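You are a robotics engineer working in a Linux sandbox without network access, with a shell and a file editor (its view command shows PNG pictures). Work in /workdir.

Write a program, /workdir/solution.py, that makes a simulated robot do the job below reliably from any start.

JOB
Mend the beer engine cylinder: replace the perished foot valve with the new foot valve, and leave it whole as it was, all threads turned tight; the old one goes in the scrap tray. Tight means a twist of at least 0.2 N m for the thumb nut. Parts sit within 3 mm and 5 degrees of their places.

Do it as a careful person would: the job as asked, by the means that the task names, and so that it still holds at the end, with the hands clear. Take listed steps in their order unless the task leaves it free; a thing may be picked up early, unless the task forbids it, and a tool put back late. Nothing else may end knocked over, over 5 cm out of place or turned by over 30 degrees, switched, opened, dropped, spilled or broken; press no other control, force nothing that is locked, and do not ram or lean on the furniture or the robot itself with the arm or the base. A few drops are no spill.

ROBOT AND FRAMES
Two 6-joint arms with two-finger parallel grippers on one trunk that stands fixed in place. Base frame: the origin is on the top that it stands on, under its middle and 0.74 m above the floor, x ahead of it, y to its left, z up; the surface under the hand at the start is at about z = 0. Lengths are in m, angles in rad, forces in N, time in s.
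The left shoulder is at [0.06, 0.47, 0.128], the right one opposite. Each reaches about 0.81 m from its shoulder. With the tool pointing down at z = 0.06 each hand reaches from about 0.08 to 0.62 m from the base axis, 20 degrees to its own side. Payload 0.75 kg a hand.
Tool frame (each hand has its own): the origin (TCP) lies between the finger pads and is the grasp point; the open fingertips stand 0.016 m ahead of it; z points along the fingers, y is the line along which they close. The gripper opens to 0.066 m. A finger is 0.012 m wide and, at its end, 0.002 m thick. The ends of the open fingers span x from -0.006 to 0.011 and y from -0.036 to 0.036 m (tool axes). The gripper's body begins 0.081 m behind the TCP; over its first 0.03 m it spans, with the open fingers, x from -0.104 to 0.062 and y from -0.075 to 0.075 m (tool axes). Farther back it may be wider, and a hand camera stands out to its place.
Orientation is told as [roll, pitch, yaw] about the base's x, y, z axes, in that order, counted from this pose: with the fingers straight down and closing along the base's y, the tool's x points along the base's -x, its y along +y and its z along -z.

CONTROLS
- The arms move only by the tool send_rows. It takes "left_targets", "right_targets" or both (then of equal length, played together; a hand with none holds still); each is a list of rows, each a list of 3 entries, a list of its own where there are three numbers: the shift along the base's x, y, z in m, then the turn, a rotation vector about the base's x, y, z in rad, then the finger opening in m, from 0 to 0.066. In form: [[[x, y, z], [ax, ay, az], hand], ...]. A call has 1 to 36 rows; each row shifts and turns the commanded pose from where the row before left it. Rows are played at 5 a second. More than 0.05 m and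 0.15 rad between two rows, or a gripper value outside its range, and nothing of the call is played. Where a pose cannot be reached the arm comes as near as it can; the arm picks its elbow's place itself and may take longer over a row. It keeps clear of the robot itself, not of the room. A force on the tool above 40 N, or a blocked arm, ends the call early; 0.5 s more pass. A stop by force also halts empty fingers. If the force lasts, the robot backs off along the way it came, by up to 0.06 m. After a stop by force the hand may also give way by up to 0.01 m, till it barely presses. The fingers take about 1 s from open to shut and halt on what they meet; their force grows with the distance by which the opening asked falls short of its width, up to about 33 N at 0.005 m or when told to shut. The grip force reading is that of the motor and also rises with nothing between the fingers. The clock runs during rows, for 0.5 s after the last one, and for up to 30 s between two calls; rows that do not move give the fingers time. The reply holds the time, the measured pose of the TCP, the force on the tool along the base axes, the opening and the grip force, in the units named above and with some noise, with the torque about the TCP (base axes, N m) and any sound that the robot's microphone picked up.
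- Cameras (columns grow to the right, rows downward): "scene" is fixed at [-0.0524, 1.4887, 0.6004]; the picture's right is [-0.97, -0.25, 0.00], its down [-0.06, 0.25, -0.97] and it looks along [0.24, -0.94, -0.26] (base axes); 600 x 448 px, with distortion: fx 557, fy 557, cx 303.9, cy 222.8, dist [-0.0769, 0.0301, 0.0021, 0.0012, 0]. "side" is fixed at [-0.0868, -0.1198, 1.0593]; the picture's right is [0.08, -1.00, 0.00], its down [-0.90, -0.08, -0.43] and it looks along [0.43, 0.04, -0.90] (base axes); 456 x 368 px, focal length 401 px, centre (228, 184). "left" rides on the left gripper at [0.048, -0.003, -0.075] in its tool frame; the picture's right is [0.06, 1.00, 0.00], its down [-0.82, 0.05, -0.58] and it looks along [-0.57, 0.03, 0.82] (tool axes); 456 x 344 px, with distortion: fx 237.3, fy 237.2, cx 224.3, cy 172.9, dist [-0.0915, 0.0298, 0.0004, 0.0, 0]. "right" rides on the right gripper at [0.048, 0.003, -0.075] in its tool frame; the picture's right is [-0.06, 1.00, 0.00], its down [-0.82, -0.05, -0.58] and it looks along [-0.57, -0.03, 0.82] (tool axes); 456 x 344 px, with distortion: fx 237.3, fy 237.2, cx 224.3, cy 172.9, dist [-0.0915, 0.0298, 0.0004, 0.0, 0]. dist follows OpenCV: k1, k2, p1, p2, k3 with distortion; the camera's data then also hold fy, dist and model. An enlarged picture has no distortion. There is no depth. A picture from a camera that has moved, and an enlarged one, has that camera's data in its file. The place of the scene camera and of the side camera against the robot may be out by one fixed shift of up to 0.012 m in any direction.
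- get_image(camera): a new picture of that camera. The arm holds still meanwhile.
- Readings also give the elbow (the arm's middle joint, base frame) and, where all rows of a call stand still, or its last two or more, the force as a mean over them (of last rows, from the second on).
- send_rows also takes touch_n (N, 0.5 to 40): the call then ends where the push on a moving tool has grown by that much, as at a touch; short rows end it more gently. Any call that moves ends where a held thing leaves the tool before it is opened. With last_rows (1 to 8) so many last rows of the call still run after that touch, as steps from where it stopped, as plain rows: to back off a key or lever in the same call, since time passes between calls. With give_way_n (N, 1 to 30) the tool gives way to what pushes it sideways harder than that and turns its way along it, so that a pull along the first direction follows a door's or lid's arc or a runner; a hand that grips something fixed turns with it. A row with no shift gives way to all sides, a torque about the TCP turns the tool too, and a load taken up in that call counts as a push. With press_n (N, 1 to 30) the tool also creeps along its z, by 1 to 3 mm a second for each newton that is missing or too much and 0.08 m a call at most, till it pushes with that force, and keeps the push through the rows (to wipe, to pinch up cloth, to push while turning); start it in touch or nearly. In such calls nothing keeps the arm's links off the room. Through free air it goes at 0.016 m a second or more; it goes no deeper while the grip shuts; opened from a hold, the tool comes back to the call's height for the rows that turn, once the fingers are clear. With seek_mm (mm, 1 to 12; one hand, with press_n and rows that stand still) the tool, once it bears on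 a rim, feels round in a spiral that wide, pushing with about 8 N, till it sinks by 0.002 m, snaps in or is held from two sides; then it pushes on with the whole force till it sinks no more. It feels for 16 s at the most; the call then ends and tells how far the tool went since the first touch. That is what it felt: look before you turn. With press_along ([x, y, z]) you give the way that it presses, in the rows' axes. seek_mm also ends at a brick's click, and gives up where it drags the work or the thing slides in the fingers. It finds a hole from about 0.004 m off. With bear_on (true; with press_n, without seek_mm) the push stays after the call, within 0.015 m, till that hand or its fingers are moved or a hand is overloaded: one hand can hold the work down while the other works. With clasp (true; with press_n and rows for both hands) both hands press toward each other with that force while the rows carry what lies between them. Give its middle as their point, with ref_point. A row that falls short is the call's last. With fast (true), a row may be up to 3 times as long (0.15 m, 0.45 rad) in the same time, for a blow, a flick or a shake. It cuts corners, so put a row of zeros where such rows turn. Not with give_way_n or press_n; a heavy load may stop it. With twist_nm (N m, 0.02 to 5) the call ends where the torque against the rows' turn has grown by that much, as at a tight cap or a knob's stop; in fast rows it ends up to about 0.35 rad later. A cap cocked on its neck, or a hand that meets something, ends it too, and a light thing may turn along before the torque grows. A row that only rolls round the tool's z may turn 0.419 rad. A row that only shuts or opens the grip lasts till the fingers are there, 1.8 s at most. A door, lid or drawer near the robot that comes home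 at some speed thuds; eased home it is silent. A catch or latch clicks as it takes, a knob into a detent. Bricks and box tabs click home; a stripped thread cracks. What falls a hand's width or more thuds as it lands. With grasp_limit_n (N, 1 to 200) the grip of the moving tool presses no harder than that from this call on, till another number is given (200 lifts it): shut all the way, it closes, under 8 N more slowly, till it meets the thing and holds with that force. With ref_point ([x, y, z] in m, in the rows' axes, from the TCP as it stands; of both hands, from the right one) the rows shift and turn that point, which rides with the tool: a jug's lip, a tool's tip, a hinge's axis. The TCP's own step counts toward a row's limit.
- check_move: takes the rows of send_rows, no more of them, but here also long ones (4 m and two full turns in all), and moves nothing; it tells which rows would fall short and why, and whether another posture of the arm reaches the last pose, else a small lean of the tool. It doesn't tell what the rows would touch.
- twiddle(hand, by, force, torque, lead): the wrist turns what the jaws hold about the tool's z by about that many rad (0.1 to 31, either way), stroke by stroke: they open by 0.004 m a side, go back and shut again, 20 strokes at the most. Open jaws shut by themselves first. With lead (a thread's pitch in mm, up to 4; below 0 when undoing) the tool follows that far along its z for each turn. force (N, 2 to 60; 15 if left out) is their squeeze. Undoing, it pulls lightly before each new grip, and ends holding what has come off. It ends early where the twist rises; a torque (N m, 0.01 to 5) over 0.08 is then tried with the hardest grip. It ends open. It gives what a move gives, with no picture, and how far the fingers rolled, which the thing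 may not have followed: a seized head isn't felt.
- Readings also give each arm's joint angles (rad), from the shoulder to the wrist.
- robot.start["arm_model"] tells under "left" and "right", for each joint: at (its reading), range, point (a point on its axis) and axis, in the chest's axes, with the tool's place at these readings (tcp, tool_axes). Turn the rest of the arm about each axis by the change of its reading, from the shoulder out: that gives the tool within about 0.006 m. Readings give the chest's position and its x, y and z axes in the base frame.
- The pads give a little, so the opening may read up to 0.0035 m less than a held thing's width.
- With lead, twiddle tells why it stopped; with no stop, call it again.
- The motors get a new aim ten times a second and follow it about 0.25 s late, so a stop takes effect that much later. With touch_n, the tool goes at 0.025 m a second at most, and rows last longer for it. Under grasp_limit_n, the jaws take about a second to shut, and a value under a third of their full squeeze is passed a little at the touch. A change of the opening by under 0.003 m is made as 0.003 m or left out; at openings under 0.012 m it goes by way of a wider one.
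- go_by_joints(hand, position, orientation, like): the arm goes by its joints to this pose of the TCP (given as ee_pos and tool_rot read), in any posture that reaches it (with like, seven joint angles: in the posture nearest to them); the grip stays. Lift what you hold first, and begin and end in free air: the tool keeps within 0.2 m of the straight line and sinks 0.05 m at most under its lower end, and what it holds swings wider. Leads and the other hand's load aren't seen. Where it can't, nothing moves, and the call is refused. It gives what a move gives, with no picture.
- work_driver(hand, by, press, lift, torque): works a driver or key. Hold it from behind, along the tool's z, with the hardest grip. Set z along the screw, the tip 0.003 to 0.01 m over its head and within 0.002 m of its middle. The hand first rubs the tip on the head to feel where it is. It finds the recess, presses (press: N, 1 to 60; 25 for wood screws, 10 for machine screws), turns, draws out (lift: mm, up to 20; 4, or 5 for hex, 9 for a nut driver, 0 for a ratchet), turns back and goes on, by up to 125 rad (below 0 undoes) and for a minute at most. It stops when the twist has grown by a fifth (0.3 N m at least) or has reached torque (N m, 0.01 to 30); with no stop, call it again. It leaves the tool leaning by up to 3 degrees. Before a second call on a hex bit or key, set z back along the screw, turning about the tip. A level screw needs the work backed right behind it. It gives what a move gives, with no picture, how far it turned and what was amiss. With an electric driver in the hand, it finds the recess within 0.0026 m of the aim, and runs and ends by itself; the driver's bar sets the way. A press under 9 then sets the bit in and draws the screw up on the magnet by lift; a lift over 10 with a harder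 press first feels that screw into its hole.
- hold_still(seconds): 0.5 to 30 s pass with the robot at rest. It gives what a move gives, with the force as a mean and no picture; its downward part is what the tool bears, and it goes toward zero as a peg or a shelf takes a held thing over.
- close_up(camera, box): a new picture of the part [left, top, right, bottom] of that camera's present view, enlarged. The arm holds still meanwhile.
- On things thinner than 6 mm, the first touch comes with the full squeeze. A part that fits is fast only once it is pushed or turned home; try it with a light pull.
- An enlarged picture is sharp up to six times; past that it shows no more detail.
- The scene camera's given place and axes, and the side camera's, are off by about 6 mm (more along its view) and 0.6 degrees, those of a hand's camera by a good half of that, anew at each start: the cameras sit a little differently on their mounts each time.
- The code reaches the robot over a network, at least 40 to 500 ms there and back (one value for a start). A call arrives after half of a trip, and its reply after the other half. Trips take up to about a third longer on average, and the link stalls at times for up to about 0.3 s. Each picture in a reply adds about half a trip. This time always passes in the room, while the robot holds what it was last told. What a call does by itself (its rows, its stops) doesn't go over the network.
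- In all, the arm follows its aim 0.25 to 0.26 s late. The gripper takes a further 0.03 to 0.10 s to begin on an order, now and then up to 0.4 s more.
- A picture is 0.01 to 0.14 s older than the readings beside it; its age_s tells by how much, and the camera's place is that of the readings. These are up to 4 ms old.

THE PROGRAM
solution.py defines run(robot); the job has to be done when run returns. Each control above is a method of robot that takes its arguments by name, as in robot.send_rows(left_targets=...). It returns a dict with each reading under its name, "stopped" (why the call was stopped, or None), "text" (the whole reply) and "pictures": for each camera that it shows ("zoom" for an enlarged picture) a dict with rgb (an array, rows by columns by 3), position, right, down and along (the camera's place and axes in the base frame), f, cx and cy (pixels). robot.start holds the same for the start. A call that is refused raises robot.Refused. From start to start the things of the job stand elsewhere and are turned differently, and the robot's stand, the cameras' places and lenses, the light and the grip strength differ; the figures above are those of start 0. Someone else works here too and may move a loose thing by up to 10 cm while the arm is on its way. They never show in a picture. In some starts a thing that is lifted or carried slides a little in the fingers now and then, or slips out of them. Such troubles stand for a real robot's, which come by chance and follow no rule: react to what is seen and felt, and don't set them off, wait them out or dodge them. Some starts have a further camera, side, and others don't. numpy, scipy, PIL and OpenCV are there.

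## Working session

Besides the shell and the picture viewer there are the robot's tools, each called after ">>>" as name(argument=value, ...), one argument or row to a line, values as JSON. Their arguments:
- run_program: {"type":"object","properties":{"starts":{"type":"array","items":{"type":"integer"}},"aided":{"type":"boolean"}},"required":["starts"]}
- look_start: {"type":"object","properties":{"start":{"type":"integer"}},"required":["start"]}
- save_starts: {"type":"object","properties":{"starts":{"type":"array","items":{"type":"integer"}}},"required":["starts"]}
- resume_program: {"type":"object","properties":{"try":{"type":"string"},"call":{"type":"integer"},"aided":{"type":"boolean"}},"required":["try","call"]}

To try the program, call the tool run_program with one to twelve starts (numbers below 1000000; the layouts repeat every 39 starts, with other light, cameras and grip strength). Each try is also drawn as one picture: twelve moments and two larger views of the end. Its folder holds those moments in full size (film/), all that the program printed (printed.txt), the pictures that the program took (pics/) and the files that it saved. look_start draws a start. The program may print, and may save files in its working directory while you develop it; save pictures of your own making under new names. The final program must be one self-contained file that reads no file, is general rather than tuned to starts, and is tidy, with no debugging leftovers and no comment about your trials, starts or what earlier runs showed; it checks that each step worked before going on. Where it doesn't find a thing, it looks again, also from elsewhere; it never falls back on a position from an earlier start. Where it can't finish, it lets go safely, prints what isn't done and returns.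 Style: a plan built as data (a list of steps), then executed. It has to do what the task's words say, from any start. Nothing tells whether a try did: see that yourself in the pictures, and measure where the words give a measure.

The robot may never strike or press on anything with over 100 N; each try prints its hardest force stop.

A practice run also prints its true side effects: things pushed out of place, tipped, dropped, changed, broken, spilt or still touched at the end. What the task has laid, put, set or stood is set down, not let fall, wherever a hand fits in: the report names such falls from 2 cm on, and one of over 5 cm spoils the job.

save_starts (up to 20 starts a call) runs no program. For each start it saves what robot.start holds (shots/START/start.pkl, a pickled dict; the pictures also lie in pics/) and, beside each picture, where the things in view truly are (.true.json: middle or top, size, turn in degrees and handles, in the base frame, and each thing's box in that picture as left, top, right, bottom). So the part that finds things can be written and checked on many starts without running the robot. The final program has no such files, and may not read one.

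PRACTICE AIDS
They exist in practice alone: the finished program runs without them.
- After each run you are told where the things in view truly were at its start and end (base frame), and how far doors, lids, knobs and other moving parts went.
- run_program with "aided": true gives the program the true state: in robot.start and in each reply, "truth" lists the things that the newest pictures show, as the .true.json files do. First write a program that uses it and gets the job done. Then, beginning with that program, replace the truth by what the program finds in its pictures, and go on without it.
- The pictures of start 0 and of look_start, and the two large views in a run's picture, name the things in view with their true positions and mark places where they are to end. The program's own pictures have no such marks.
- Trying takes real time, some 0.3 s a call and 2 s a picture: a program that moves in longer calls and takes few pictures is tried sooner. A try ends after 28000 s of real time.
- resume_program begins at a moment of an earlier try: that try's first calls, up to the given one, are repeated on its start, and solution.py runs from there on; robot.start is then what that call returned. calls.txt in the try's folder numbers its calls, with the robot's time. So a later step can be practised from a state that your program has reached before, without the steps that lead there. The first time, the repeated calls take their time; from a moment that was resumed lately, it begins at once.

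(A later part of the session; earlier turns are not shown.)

>>> run_program(
  starts=[13,14,16,17,20,22,23,25,26,28,31,32],
)

```text
start 13: the program ran to its end; ended at 718 s after 350 calls; force stops 0; side effects: none; picture: runs/047_start13/film.png
truly, at the start (base frame, m): foot valve middle [0.537, 0.376, 0.017], turned 60.0 degrees; valve cage middle [0.285, 0.168, 0.047], turned -96.0 degrees; steel barrel middle [0.285, 0.168, 0.097], turned -96.0 degrees; piston middle [0.285, 0.168, 0.136], turned -96.0 degrees; top cover middle [0.285, 0.168, 0.165], turned -96.0 degrees; thumb nut middle [0.29, 0.217, 0.172], turned -96.0 degrees; thumb nut middle [0.28, 0.118, 0.172], turned -96.0 degrees; scrap tray top [0.383, -0.016, 0.004], turned -119.0 degrees; leaflet middle [0.551, -0.381, 0.133], turned -96.0 degrees; tasting glass middle [0.341, -0.647, 0.035], turned 84.0 degrees; tasting glass middle [0.253, -0.638, 0.035], turned 84.0 degrees; valve spindle middle [0.32, -0.238, 0.043], turned 84.0 degrees; red miniature middle [0.331, -0.731, 0.053], turned -96.0 degrees; coil spring middle [0.262, -0.232, 0.037], turned 84.0 degrees; tasting glass middle [0.165, -0.629, 0.035], turned 84.0 degrees; measure badge middle [0.326, -0.182, 0.022], turned -96.0 degrees
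truly, at the end (base frame, m): foot valve middle [0.537, 0.376, 0.017], turned 60.0 degrees; valve cage middle [0.285, 0.168, 0.047], turned -96.0 degrees; steel barrel middle [0.285, 0.168, 0.098], turned -96.0 degrees; piston middle [0.285, 0.168, 0.136], turned -96.0 degrees; top cover middle [0.285, 0.167, 0.165], turned -96.0 degrees; thumb nut middle [0.206, 0.185, 0.007], turned -121.0 degrees; thumb nut middle [0.083, 0.164, 0.007], turned -29.0 degrees; scrap tray top [0.383, -0.016, 0.004], turned -119.0 degrees; leaflet middle [0.551, -0.381, 0.133], turned -96.0 degrees; tasting glass middle [0.341, -0.647, 0.035], turned 84.0 degrees; tasting glass middle [0.253, -0.638, 0.035], turned 84.0 degrees; valve spindle middle [0.32, -0.238, 0.043], turned 84.0 degrees; red miniature middle [0.331, -0.731, 0.053], turned -96.0 degrees; coil spring middle [0.262, -0.232, 0.037], turned 84.0 degrees; tasting glass middle [0.165, -0.629, 0.035], turned 84.0 degrees; measure badge middle [0.326, -0.182, 0.022], turned -96.0 degrees
drops {2: 0.55, 3: 0.9}
Trouble while trying to take off the left nut: injected drop
Trouble while trying to take off the left nut: the arm was stopped (stopped in row 3 (left hand): the held thing left the tool; the commanded pose is now the measured one)
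Trouble while trying to take off the left nut: the arm was stopped (stopped in row 11 (left hand): the held thing left the tool; the commanded pose is now the measured one)
Trouble while trying to take off the right nut: injected drop

start 14: the program ran to its end; ended at 449 s after 253 calls; force stops 0; side effects: none; picture: runs/047_start14/film.png
truly, at the start (base frame, m): foot valve middle [0.399, 0.034, 0.017], turned -66.0 degrees; valve cage middle [0.305, 0.166, 0.047], turned -90.0 degrees; steel barrel middle [0.305, 0.166, 0.097], turned -90.0 degrees; piston middle [0.305, 0.166, 0.136], turned -90.0 degrees; top cover middle [0.305, 0.166, 0.165], turned -90.0 degrees; thumb nut middle [0.305, 0.216, 0.172], turned -90.0 degrees; thumb nut middle [0.304, 0.116, 0.172], turned -90.0 degrees; scrap tray top [0.381, -0.061, 0.004], turned -89.0 degrees; tasting glass middle [0.262, -0.638, 0.035], turned 90.0 degrees; tasting glass middle [0.35, -0.639, 0.035], turned 90.0 degrees; tasting glass middle [0.438, -0.639, 0.035], turned 90.0 degrees; coil spring middle [0.32, -0.234, 0.037], turned 90.0 degrees; valve spindle middle [0.378, -0.234, 0.043], turned 90.0 degrees; red miniature middle [0.437, -0.724, 0.053], turned -90.0 degrees; leaflet middle [0.622, -0.354, 0.133], turned -90.0 degrees; sealing ring middle [0.321, -0.176, 0.033], turned 90.0 degrees
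truly, at the end (base frame, m): foot valve middle [0.399, 0.034, 0.017], turned -66.0 degrees; valve cage middle [0.305, 0.166, 0.047], turned -90.0 degrees; steel barrel middle [0.305, 0.166, 0.098], turned -90.0 degrees; piston middle [0.305, 0.166, 0.136], turned -90.0 degrees; top cover middle [0.305, 0.166, 0.165], turned -90.0 degrees; thumb nut middle [0.113, 0.19, 0.007], turned -173.0 degrees; thumb nut middle [0.205, 0.114, 0.007], turned -111.0 degrees; scrap tray top [0.381, -0.061, 0.004], turned -89.0 degrees; tasting glass middle [0.262, -0.638, 0.035], turned 90.0 degrees; tasting glass middle [0.35, -0.639, 0.035], turned 90.0 degrees; tasting glass middle [0.438, -0.639, 0.035], turned 90.0 degrees; scrap tray middle [0.381, -0.061, 0.013], turned -89.0 degrees; coil spring middle [0.32, -0.234, 0.037], turned 90.0 degrees; valve spindle middle [0.378, -0.234, 0.043], turned 90.0 degrees; sealing ring middle [0.321, -0.176, 0.033], turned 90.0 degrees; red miniature middle [0.437, -0.724, 0.053], turned -90.0 degrees
drops {2: 0.44, 3: 0.73}
Trouble while trying to take off the left nut: injected drop
Trouble while trying to take off the right nut: injected drop

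start 16: the program ran to its end; ended at 467 s after 248 calls; force stops 1, the hardest at 42 N; side effects: none; picture: runs/047_start16/film.png
truly, at the start (base frame, m): foot valve middle [0.356, 0.308, 0.017], turned 61.0 degrees; valve cage middle [0.252, 0.194, 0.047], turned -90.0 degrees; steel barrel middle [0.252, 0.194, 0.097], turned -90.0 degrees; piston middle [0.252, 0.194, 0.136], turned -90.0 degrees; top cover middle [0.252, 0.194, 0.165], turned -90.0 degrees; thumb nut middle [0.252, 0.244, 0.172], turned -90.0 degrees; thumb nut middle [0.252, 0.144, 0.172], turned -90.0 degrees; scrap tray top [0.322, -0.056, 0.004], turned -84.0 degrees; tasting glass middle [0.301, -0.611, 0.035], turned 90.0 degrees; tasting glass middle [0.213, -0.611, 0.035], turned 90.0 degrees; tasting glass middle [0.389, -0.611, 0.035], turned 90.0 degrees; red miniature middle [0.388, -0.696, 0.053], turned -90.0 degrees; leaflet middle [0.571, -0.326, 0.133], turned -90.0 degrees; valve spindle middle [0.327, -0.206, 0.043], turned 90.0 degrees; coil spring middle [0.269, -0.206, 0.037], turned 90.0 degrees; leaflet middle [0.57, 0.194, 0.133], turned -90.0 degrees
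truly, at the end (base frame, m): 
drops {3: 0.45, 2: 0.58}
Trouble while trying to take off the left nut: injected drop
Trouble while trying to take off the left nut: the arm was stopped (stopped in row 1 (left hand): the force on the tool passed its limit at 42 N (the readings are from after the stop); the commanded pose is now the measured one)
Trouble while trying to take off the left nut: something is in the way of the hand
Trouble while trying to take off the left nut: something is in the way of the hand
Trouble while trying to take off the left nut: something is in the way of the hand
Trouble while trying to take off the left nut: something is in the way of the hand
Trouble while trying to take off the left nut: something is in the way of the hand
Trouble while trying to take off the left nut: something is in the way of the hand
Not done: take off the left nut; take off the right nut; take off the cover; take out the piston; take off the barrel; take out the valve cage; put the perished valve in the scrap tray; fit the new valve; put back the valve cage; put back the barrel; put back the piston; put back the cover; run the left nut down; run the right nut down; tighten the nuts; make sure that the cylinder is whole; make sure that the perished valve is in the scrap tray; take the hand clear

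start 17: the program ran to its end; ended at 646 s after 402 calls; force stops 3, the hardest at 41 N; side effects: none; picture: runs/047_start17/film.png
truly, at the start (base frame, m): foot valve middle [0.294, 0.319, 0.017], turned -180.0 degrees; valve cage middle [0.251, 0.19, 0.047], turned -89.0 degrees; steel barrel middle [0.251, 0.19, 0.097], turned -89.0 degrees; piston middle [0.251, 0.19, 0.136], turned -89.0 degrees; top cover middle [0.251, 0.19, 0.165], turned -89.0 degrees; thumb nut middle [0.25, 0.24, 0.172], turned -89.0 degrees; thumb nut middle [0.253, 0.14, 0.172], turned -89.0 degrees; scrap tray top [0.331, 0.038, 0.004], turned 112.0 degrees; tasting glass middle [0.318, -0.614, 0.035], turned 91.0 degrees; tasting glass middle [0.23, -0.616, 0.035], turned 91.0 degrees; tasting glass middle [0.406, -0.612, 0.035], turned 91.0 degrees; red miniature middle [0.407, -0.697, 0.053], turned -89.0 degrees; valve spindle middle [0.336, -0.208, 0.043], turned 91.0 degrees; coil spring middle [0.278, -0.209, 0.037], turned 91.0 degrees; leaflet middle [0.582, -0.322, 0.133], turned -89.0 degrees; blue miniature middle [0.409, -0.763, 0.053], turned -89.0 degrees
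truly, at the end (base frame, m): foot valve middle [0.294, 0.319, 0.017], turned -180.0 degrees; valve cage middle [0.251, 0.19, 0.047], turned -89.0 degrees; steel barrel middle [0.251, 0.19, 0.098], turned -89.0 degrees; piston middle [0.251, 0.19, 0.136], turned -89.0 degrees; top cover middle [0.251, 0.19, 0.165], turned -89.0 degrees; thumb nut middle [0.299, 0.412, 0.007], turned 69.0 degrees; thumb nut middle [0.061, 0.182, 0.007], turned -36.0 degrees; scrap tray top [0.331, 0.038, 0.004], turned 112.0 degrees; scrap tray middle [0.331, 0.038, 0.013], turned 112.0 degrees; tasting glass middle [0.318, -0.614, 0.035], turned 91.0 degrees; tasting glass middle [0.23, -0.616, 0.035], turned 91.0 degrees; tasting glass middle [0.406, -0.612, 0.035], turned 91.0 degrees; red miniature middle [0.407, -0.697, 0.053], turned -89.0 degrees; valve spindle middle [0.336, -0.208, 0.043], turned 91.0 degrees; coil spring middle [0.278, -0.209, 0.037], turned 91.0 degrees; leaflet middle [0.582, -0.322, 0.133], turned -89.0 degrees
drops {3: 0.91, 2: 0.74}
Trouble while trying to take off the left nut: injected drop
Trouble while trying to take off the left nut: the arm was stopped (stopped in row 1 (left hand): the force on the tool passed its limit at 40 N (the readings are from after the stop); the commanded pose is now the measured one)
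Trouble while trying to take off the left nut: something is in the way of the hand
Trouble while trying to take off the left nut: something is in the way of the hand
Trouble while trying to take off the left nut: the arm was stopped (stopped in row 1 (left hand): the force on the tool passed its limit at 41 N (the readings are from after the stop); the commanded pose is now the measured one)
Trouble while trying to take off the left nut: the arm was stopped (stopped in row 1 (left hand): the force on the tool passed its limit at 41 N (the readings are from after the stop); the commanded pose is now the measured one)
Trouble while trying to take off the left nut: something is in the way of the hand
Trouble while trying to take off the right nut: injected drop

start 20: the program ran to its end; ended at 490 s after 301 calls; force stops 0; side effects: none; picture: runs/047_start20/film.png
truly, at the start (base frame, m): foot valve middle [0.115, 0.221, 0.017], turned 137.0 degrees; valve cage middle [0.215, 0.168, 0.047], turned -85.0 degrees; steel barrel middle [0.215, 0.168, 0.097], turned -85.0 degrees; piston middle [0.215, 0.168, 0.136], turned -85.0 degrees; top cover middle [0.215, 0.168, 0.165], turned -85.0 degrees; thumb nut middle [0.21, 0.218, 0.172], turned -85.0 degrees; thumb nut middle [0.22, 0.119, 0.172], turned -85.0 degrees; scrap tray top [0.329, -0.001, 0.004], turned -106.0 degrees; tasting glass middle [0.337, -0.629, 0.035], turned 95.0 degrees; tasting glass middle [0.249, -0.637, 0.035], turned 95.0 degrees; tasting glass middle [0.424, -0.621, 0.035], turned 95.0 degrees; valve spindle middle [0.326, -0.223, 0.043], turned 95.0 degrees; coil spring middle [0.269, -0.228, 0.037], turned 95.0 degrees; red miniature middle [0.431, -0.705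, 0.053], turned -85.0 degrees; leaflet middle [0.514, 0.237, 0.133], turned -86.0 degrees; leaflet middle [0.58, -0.32, 0.133], turned -85.0 degrees
truly, at the end (base frame, m): foot valve middle [0.115, 0.221, 0.017], turned 137.0 degrees; valve cage middle [0.215, 0.168, 0.047], turned -85.0 degrees; steel barrel middle [0.215, 0.168, 0.098], turned -85.0 degrees; piston middle [0.215, 0.168, 0.136], turned -85.0 degrees; top cover middle [0.215, 0.168, 0.165], turned -85.0 degrees; thumb nut middle [-0.023, 0.229, 0.007], turned -91.0 degrees; thumb nut middle [0.282, 0.385, 0.007], turned -61.0 degrees; scrap tray top [0.329, -0.001, 0.004], turned -106.0 degrees; leaflet middle [0.514, 0.237, 0.133], turned -86.0 degrees; tasting glass middle [0.337, -0.629, 0.035], turned 95.0 degrees; tasting glass middle [0.249, -0.637, 0.035], turned 95.0 degrees; tasting glass middle [0.424, -0.621, 0.035], turned 95.0 degrees; valve spindle middle [0.326, -0.223, 0.043], turned 95.0 degrees; coil spring middle [0.269, -0.228, 0.037], turned 95.0 degrees; red miniature middle [0.431, -0.705, 0.053], turned -85.0 degrees; scrap tray middle [0.329, -0.001, 0.013], turned -106.0 degrees
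drops {2: 0.67, 3: 0.94}
Trouble while trying to take off the left nut: injected drop
Trouble while trying to take off the right nut: injected drop

start 22: the program ran to its end; ended at 579 s after 289 calls; force stops 0; side effects: none; picture: runs/047_start22/film.png
truly, at the start (base frame, m): foot valve middle [0.263, 0.333, 0.017], turned -117.0 degrees; valve cage middle [0.241, 0.198, 0.047], turned -87.0 degrees; steel barrel middle [0.241, 0.198, 0.097], turned -87.0 degrees; piston middle [0.241, 0.198, 0.136], turned -87.0 degrees; top cover middle [0.241, 0.198, 0.165], turned -87.0 degrees; thumb nut middle [0.238, 0.248, 0.172], turned -87.0 degrees; thumb nut middle [0.243, 0.149, 0.172], turned -87.0 degrees; scrap tray top [0.31, -0.014, 0.004], turned -70.0 degrees; tasting glass middle [0.324, -0.604, 0.035], turned 93.0 degrees; tasting glass middle [0.236, -0.608, 0.035], turned 93.0 degrees; tasting glass middle [0.412, -0.6, 0.035], turned 93.0 degrees; red miniature middle [0.415, -0.685, 0.053], turned -87.0 degrees; valve spindle middle [0.333, -0.198, 0.043], turned 93.0 degrees; coil spring middle [0.275, -0.2, 0.037], turned 93.0 degrees; leaflet middle [0.569, 0.202, 0.133], turned -87.0 degrees; leaflet middle [0.582, -0.307, 0.133], turned -87.0 degrees
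truly, at the end (base frame, m): foot valve middle [0.263, 0.333, 0.017], turned -117.0 degrees; valve cage middle [0.241, 0.198, 0.047], turned -87.0 degrees; steel barrel middle [0.241, 0.198, 0.098], turned -87.0 degrees; piston middle [0.241, 0.198, 0.136], turned -87.0 degrees; top cover middle [0.241, 0.198, 0.165], turned -87.0 degrees; thumb nut middle [0.101, 0.195, 0.007], turned -52.0 degrees; thumb nut middle [0.038, 0.183, 0.007], turned -140.0 degrees; scrap tray top [0.31, -0.014, 0.004], turned -70.0 degrees; tasting glass middle [0.324, -0.604, 0.035], turned 93.0 degrees; tasting glass middle [0.236, -0.608, 0.035], turned 93.0 degrees; tasting glass middle [0.412, -0.6, 0.035], turned 93.0 degrees; scrap tray middle [0.31, -0.014, 0.013], turned -70.0 degrees; red miniature middle [0.415, -0.685, 0.053], turned -87.0 degrees; valve spindle middle [0.333, -0.198, 0.043], turned 93.0 degrees; coil spring middle [0.275, -0.2, 0.037], turned 93.0 degrees; leaflet middle [0.582, -0.307, 0.133], turned -87.0 degrees
drops {2: 0.16, 3: 0.79}
Trouble while trying to take off the left nut: injected drop
Trouble while trying to take off the right nut: injected drop
Trouble while trying to take off the right nut: the arm was stopped (stopped in row 23 (left hand): the held thing left the tool; the commanded pose is now the measured one)

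start 23: the program ran to its end; ended at 490 s after 286 calls; force stops 0; side effects: none; picture: runs/047_start23/film.png
truly, at the start (base frame, m): foot valve middle [0.365, 0.06, 0.017], turned -163.0 degrees; valve cage middle [0.285, 0.215, 0.047], turned -94.0 degrees; steel barrel middle [0.285, 0.215, 0.097], turned -94.0 degrees; piston middle [0.285, 0.215, 0.136], turned -94.0 degrees; top cover middle [0.285, 0.215, 0.165], turned -94.0 degrees; thumb nut middle [0.288, 0.265, 0.172], turned -94.0 degrees; thumb nut middle [0.281, 0.165, 0.172], turned -94.0 degrees; scrap tray top [0.416, 0.221, 0.004], turned 131.0 degrees; tasting glass middle [0.276, -0.592, 0.035], turned 86.0 degrees; tasting glass middle [0.364, -0.598, 0.035], turned 86.0 degrees; tasting glass middle [0.188, -0.585, 0.035], turned 86.0 degrees; red miniature middle [0.357, -0.683, 0.053], turned -94.0 degrees; leaflet middle [0.566, -0.326, 0.133], turned -94.0 degrees; valve spindle middle [0.332, -0.19, 0.043], turned 86.0 degrees; blue miniature middle [0.352, -0.748, 0.053], turned -94.0 degrees; coil spring middle [0.274, -0.185, 0.037], turned 86.0 degrees
truly, at the end (base frame, m): foot valve middle [0.365, 0.06, 0.017], turned -163.0 degrees; valve cage middle [0.285, 0.215, 0.047], turned -94.0 degrees; steel barrel middle [0.285, 0.215, 0.098], turned -94.0 degrees; piston middle [0.285, 0.215, 0.136], turned -94.0 degrees; top cover middle [0.285, 0.215, 0.165], turned -94.0 degrees; thumb nut middle [0.096, 0.227, 0.007], turned -73.0 degrees; thumb nut middle [0.076, 0.165, 0.007], turned -178.0 degrees; scrap tray top [0.416, 0.221, 0.004], turned 131.0 degrees; tasting glass middle [0.276, -0.592, 0.035], turned 86.0 degrees; tasting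 glass middle [0.364, -0.598, 0.035], turned 86.0 degrees; tasting glass middle [0.188, -0.585, 0.035], turned 86.0 degrees; scrap tray middle [0.416, 0.221, 0.013], turned 131.0 degrees; red miniature middle [0.357, -0.683, 0.053], turned -94.0 degrees; sealing ring middle [0.278, -0.128, 0.033], turned 86.0 degrees; leaflet middle [0.566, -0.326, 0.133], turned -94.0 degrees; valve spindle middle [0.332, -0.19, 0.043], turned 86.0 degrees
drops {3: 0.27, 2: 0.35}
Trouble while trying to take off the left nut: injected drop
Trouble while trying to take off the right nut: injected drop

start 25: the program ran to its end; ended at 481 s after 251 calls; force stops 0; side effects: none; picture: runs/047_start25/film.png
truly, at the start (base frame, m): foot valve middle [0.055, 0.124, 0.017], turned -80.0 degrees; steel barrel middle [0.219, 0.177, 0.097], turned -87.0 degrees; piston middle [0.219, 0.177, 0.136], turned -87.0 degrees; top cover middle [0.219, 0.177, 0.165], turned -87.0 degrees; thumb nut middle [0.217, 0.227, 0.172], turned -87.0 degrees; thumb nut middle [0.221, 0.127, 0.172], turned -87.0 degrees; scrap tray top [0.364, -0.011, 0.004], turned -77.0 degrees; tasting glass middle [0.302, -0.625, 0.035], turned 93.0 degrees; tasting glass middle [0.39, -0.621, 0.035], turned 93.0 degrees; tasting glass middle [0.214, -0.629, 0.035], turned 93.0 degrees; red miniature middle [0.393, -0.706, 0.053], turned -87.0 degrees; leaflet middle [0.56, -0.328, 0.133], turned -87.0 degrees; valve spindle middle [0.311, -0.219, 0.043], turned 93.0 degrees; coil spring middle [0.253, -0.222, 0.037], turned 93.0 degrees; leaflet middle [0.519, 0.189, 0.133], turned -88.0 degrees; blue miniature middle [0.396, -0.772, 0.053], turned -87.0 degrees
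truly, at the end (base frame, m): foot valve middle [0.055, 0.124, 0.017], turned -80.0 degrees; valve cage middle [0.219, 0.177, 0.047], turned -87.0 degrees; steel barrel middle [0.219, 0.177, 0.098], turned -87.0 degrees; piston middle [0.219, 0.177, 0.136], turned -87.0 degrees; top cover middle [0.219, 0.177, 0.165], turned -87.0 degrees; thumb nut middle [0.029, 0.186, 0.007], turned 41.0 degrees; thumb nut middle [0.296, 0.103, 0.007], turned -60.0 degrees; scrap tray top [0.364, -0.011, 0.004], turned -77.0 degrees; scrap tray middle [0.364, -0.011, 0.013], turned -77.0 degrees; sealing ring middle [0.251, -0.164, 0.033], turned 93.0 degrees; measure badge middle [0.309, -0.163, 0.022], turned -87.0 degrees; tasting glass middle [0.302, -0.625, 0.035], turned 93.0 degrees; leaflet middle [0.519, 0.189, 0.133], turned -88.0 degrees; tasting glass middle [0.39, -0.621, 0.035], turned 93.0 degrees; tasting glass middle [0.214, -0.629, 0.035], turned 93.0 degrees; coil spring middle [0.253, -0.222, 0.037], turned 93.0 degrees
drops {3: 0.87, 2: 0.75}
Trouble while trying to take off the left nut: injected drop
Trouble while trying to take off the right nut: injected drop

start 26: the program ran to its end; ended at 514 s after 251 calls; force stops 0; side effects: none; picture: runs/047_start26/film.png
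truly, at the start (base frame, m): foot valve middle [0.197, 0.189, 0.017], turned -139.0 degrees; valve cage middle [0.311, 0.172, 0.047], turned -96.0 degrees; steel barrel middle [0.311, 0.172, 0.097], turned -96.0 degrees; piston middle [0.311, 0.172, 0.136], turned -96.0 degrees; top cover middle [0.311, 0.172, 0.165], turned -96.0 degrees; thumb nut middle [0.316, 0.222, 0.172], turned -96.0 degrees; thumb nut middle [0.305, 0.123, 0.172], turned -96.0 degrees; scrap tray top [0.435, 0.222, 0.004], turned -170.0 degrees; tasting glass middle [0.269, -0.633, 0.035], turned 84.0 degrees; tasting glass middle [0.356, -0.643, 0.035], turned 84.0 degrees; tasting glass middle [0.181, -0.623, 0.035], turned 84.0 degrees; leaflet middle [0.57, -0.38, 0.133], turned -96.0 degrees; valve spindle middle [0.341, -0.234, 0.043], turned 84.0 degrees; coil spring middle [0.283, -0.227, 0.037], turned 84.0 degrees; red miniature middle [0.346, -0.727, 0.053], turned -96.0 degrees; sealing ring middle [0.29, -0.169, 0.033], turned 84.0 degrees
truly, at the end (base frame, m): foot valve middle [0.197, 0.189, 0.017], turned -139.0 degrees; valve cage middle [0.311, 0.172, 0.047], turned -96.0 degrees; steel barrel middle [0.311, 0.172, 0.098], turned -96.0 degrees; piston middle [0.311, 0.172, 0.136], turned -96.0 degrees; top cover middle [0.311, 0.172, 0.165], turned -96.0 degrees; thumb nut middle [0.106, 0.16, 0.007], turned -117.0 degrees; thumb nut middle [0.332, 0.398, 0.007], turned 150.0 degrees; scrap tray top [0.435, 0.222, 0.004], turned -170.0 degrees; scrap tray middle [0.435, 0.222, 0.013], turned -170.0 degrees; tasting glass middle [0.269, -0.633, 0.035], turned 84.0 degrees; tasting glass middle [0.356, -0.643, 0.035], turned 84.0 degrees; tasting glass middle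 [0.181, -0.623, 0.035], turned 84.0 degrees; leaflet middle [0.57, -0.38, 0.133], turned -96.0 degrees; valve spindle middle [0.341, -0.234, 0.043], turned 84.0 degrees; coil spring middle [0.283, -0.227, 0.037], turned 84.0 degrees; red miniature middle [0.346, -0.727, 0.053], turned -96.0 degrees
drops {2: 0.62, 3: 0.67}
Trouble while trying to take off the left nut: injected drop
Trouble while trying to take off the right nut: injected drop

start 28: the program ran to its end; ended at 735 s after 321 calls; force stops 0; side effects: none; picture: runs/047_start28/film.png
truly, at the start (base frame, m): foot valve middle [0.328, 0.345, 0.017], turned -142.0 degrees; valve cage middle [0.266, 0.186, 0.047], turned -89.0 degrees; steel barrel middle [0.266, 0.186, 0.097], turned -89.0 degrees; piston middle [0.266, 0.186, 0.136], turned -89.0 degrees; top cover middle [0.266, 0.186, 0.165], turned -89.0 degrees; thumb nut middle [0.266, 0.236, 0.172], turned -89.0 degrees; thumb nut middle [0.267, 0.136, 0.172], turned -89.0 degrees; scrap tray top [0.409, 0.114, 0.004], turned -71.0 degrees; tasting glass middle [0.324, -0.619, 0.035], turned 91.0 degrees; tasting glass middle [0.236, -0.62, 0.035], turned 91.0 degrees; tasting glass middle [0.412, -0.618, 0.035], turned 91.0 degrees; red miniature middle [0.412, -0.703, 0.053], turned -89.0 degrees; valve spindle middle [0.346, -0.213, 0.043], turned 91.0 degrees; coil spring middle [0.288, -0.214, 0.037], turned 91.0 degrees; leaflet middle [0.591, -0.331, 0.133], turned -89.0 degrees; blue miniature middle [0.413, -0.769, 0.053], turned -89.0 degrees
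truly, at the end (base frame, m): foot valve middle [0.328, 0.345, 0.017], turned -142.0 degrees; valve cage middle [0.266, 0.186, 0.047], turned -89.0 degrees; steel barrel middle [0.266, 0.186, 0.098], turned -89.0 degrees; piston middle [0.266, 0.186, 0.136], turned -89.0 degrees; top cover middle [0.266, 0.186, 0.165], turned -89.0 degrees; thumb nut middle [0.238, 0.226, 0.172], turned -80.0 degrees; thumb nut middle [0.267, 0.136, 0.172], turned -89.0 degrees; scrap tray top [0.409, 0.114, 0.004], turned -71.0 degrees; tasting glass middle [0.324, -0.619, 0.035], turned 91.0 degrees; tasting glass middle [0.236, -0.62, 0.035], turned 91.0 degrees; tasting glass middle [0.412, -0.618, 0.035], turned 91.0 degrees; red miniature middle [0.412, -0.703, 0.053], turned -89.0 degrees; valve spindle middle [0.346, -0.213, 0.043], turned 91.0 degrees; coil spring middle [0.288, -0.214, 0.037], turned 91.0 degrees; leaflet middle [0.591, -0.331, 0.133], turned -89.0 degrees; blue miniature middle [0.413, -0.769, 0.053], turned -89.0 degrees
drops {2: 0.19, 3: 0.92}
Trouble while trying to take off the left nut: injected drop
Trouble while trying to take off the left nut: the left nut was not found
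Trouble while trying to take off the left nut: dev: no more searching
Trouble while trying to take off the left nut: dev: no more searching
Trouble while trying to take off the left nut: dev: no more searching
Trouble while trying to take off the left nut: dev: no more searching
Trouble while trying to take off the left nut: dev: no more searching
Trouble while trying to take off the left nut: dev: no more searching
Not done: take off the left nut; take off the right nut; take off the cover; take out the piston; take off the barrel; take out the valve cage; put the perished valve in the scrap tray; fit the new valve; put back the valve cage; put back the barrel; put back the piston; put back the cover; run the left nut down; run the right nut down; tighten the nuts; make sure that the cylinder is whole; make sure that the perished valve is in the scrap tray; take the hand clear

start 31: the program ran to its end; ended at 517 s after 263 calls; force stops 0; side effects: none; picture: runs/047_start31/film.png
truly, at the start (base frame, m): foot valve middle [0.315, 0.052, 0.017], turned 6.0 degrees; steel barrel middle [0.282, 0.214, 0.097], turned -83.0 degrees; piston middle [0.282, 0.214, 0.136], turned -83.0 degrees; top cover middle [0.282, 0.214, 0.165], turned -83.0 degrees; thumb nut middle [0.276, 0.263, 0.172], turned -83.0 degrees; thumb nut middle [0.288, 0.164, 0.172], turned -83.0 degrees; scrap tray top [0.465, 0.013, 0.004], turned -116.0 degrees; tasting glass middle [0.337, -0.59, 0.035], turned 97.0 degrees; tasting glass middle [0.424, -0.58, 0.035], turned 97.0 degrees; tasting glass middle [0.512, -0.57, 0.035], turned 97.0 degrees; red miniature middle [0.521, -0.654, 0.053], turned -83.0 degrees; coil spring middle [0.346, -0.181, 0.037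], turned 97.0 degrees; valve spindle middle [0.403, -0.175, 0.043], turned 97.0 degrees; leaflet middle [0.583, 0.33, 0.133], turned -87.0 degrees; blue miniature middle [0.528, -0.72, 0.053], turned -83.0 degrees
truly, at the end (base frame, m): foot valve middle [0.315, 0.052, 0.017], turned 6.0 degrees; valve cage middle [0.282, 0.214, 0.047], turned -83.0 degrees; steel barrel middle [0.282, 0.214, 0.098], turned -83.0 degrees; piston middle [0.282, 0.214, 0.136], turned -83.0 degrees; top cover middle [0.282, 0.214, 0.165], turned -83.0 degrees; thumb nut middle [0.142, 0.199, 0.007], turned -121.0 degrees; thumb nut middle [0.083, 0.221, 0.007], turned 148.0 degrees; scrap tray top [0.465, 0.013, 0.004], turned -116.0 degrees; tasting glass middle [0.337, -0.59, 0.035], turned 97.0 degrees; tasting glass middle [0.424, -0.58, 0.035], turned 97.0 degrees; tasting glass middle [0.512, -0.57, 0.035], turned 97.0 degrees; red miniature middle [0.521, -0.654, 0.053], turned -83.0 degrees; coil spring middle [0.346, -0.181, 0.037], turned 97.0 degrees; valve spindle middle [0.403, -0.175, 0.043], turned 97.0 degrees; sealing ring middle [0.339, -0.124, 0.033], turned 97.0 degrees; blue miniature middle [0.528, -0.72, 0.053], turned -83.0 degrees
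drops {3: 0.85, 2: 0.19}
Trouble while trying to take off the left nut: injected drop
Trouble while trying to take off the right nut: injected drop

start 32: the program ran to its end; ended at 580 s after 338 calls; force stops 0; side effects: measure seal tipped; measure seal was pushed out of place; picture: runs/047_start32/film.png
truly, at the start (base frame, m): foot valve middle [0.416, 0.128, 0.017], turned -167.0 degrees; steel barrel middle [0.294, 0.166, 0.097], turned -96.0 degrees; piston middle [0.294, 0.166, 0.136], turned -96.0 degrees; top cover middle [0.294, 0.166, 0.165], turned -96.0 degrees; thumb nut middle [0.299, 0.216, 0.172], turned -96.0 degrees; thumb nut middle [0.289, 0.117, 0.172], turned -96.0 degrees; scrap tray top [0.385, 0.007, 0.004], turned -128.0 degrees; leaflet middle [0.561, -0.382, 0.133], turned -96.0 degrees; tasting glass middle [0.352, -0.648, 0.035], turned 84.0 degrees; tasting glass middle [0.264, -0.64, 0.035], turned 84.0 degrees; valve spindle middle [0.33, -0.239, 0.043], turned 84.0 degrees; red miniature middle [0.342, -0.733, 0.053], turned -96.0 degrees; coil spring middle [0.272, -0.233, 0.037], turned 84.0 degrees; tasting glass middle [0.176, -0.631, 0.035], turned 84.0 degrees; measure badge middle [0.336, -0.183, 0.022], turned -96.0 degrees; sealing ring middle [0.278, -0.176, 0.033], turned 84.0 degrees
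truly, at the end (base frame, m): foot valve middle [0.416, 0.128, 0.017], turned -167.0 degrees; steel barrel middle [0.294, 0.166, 0.098], turned -96.0 degrees; piston middle [0.294, 0.166, 0.136], turned -96.0 degrees; top cover middle [0.294, 0.166, 0.165], turned -96.0 degrees; thumb nut middle [0.107, 0.18, 0.007], turned -163.0 degrees; thumb nut middle [0.278, -0.131, 0.007], turned 82.0 degrees; scrap tray top [0.385, 0.007, 0.004], turned -128.0 degrees; leaflet middle [0.561, -0.382, 0.133], turned -96.0 degrees; tasting glass middle [0.352, -0.648, 0.035], turned 84.0 degrees; tasting glass middle [0.264, -0.64, 0.035], turned 84.0 degrees; valve spindle middle [0.33, -0.239, 0.043], turned 84.0 degrees; red miniature middle [0.342, -0.733, 0.053], turned -96.0 degrees; coil spring middle [0.272, -0.233, 0.037], turned 84.0 degrees; tasting glass middle [0.176, -0.631, 0.035], turned 84.0 degrees; measure badge middle [0.336, -0.183, 0.022], turned -96.0 degrees; blue miniature middle [0.336, -0.798, 0.053], turned -96.0 degrees
drops {3: 0.22, 2: 0.67}
Trouble while trying to take off the left nut: injected drop
Trouble while trying to take off the right nut: injected drop
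Trouble while trying to take off the right nut: something is in the way of the hand
Trouble while trying to take off the right nut: something is in the way of the hand
Trouble while trying to take off the right nut: something is in the way of the hand
Trouble while trying to take off the right nut: something is in the way of the hand
Trouble while trying to take off the right nut: something is in the way of the hand
Trouble while trying to take off the right nut: something is in the way of the hand
Trouble while trying to take off the right nut: something is in the way of the hand
Not done: take off the right nut; take off the cover; take out the piston; take off the barrel; take out the valve cage; put the perished valve in the scrap tray; fit the new valve; put back the valve cage; put back the barrel; put back the piston; put back the cover; run the left nut down; run the right nut down; tighten the nuts; make sure that the cylinder is whole; make sure that the perished valve is in the scrap tray; take the hand clear
```

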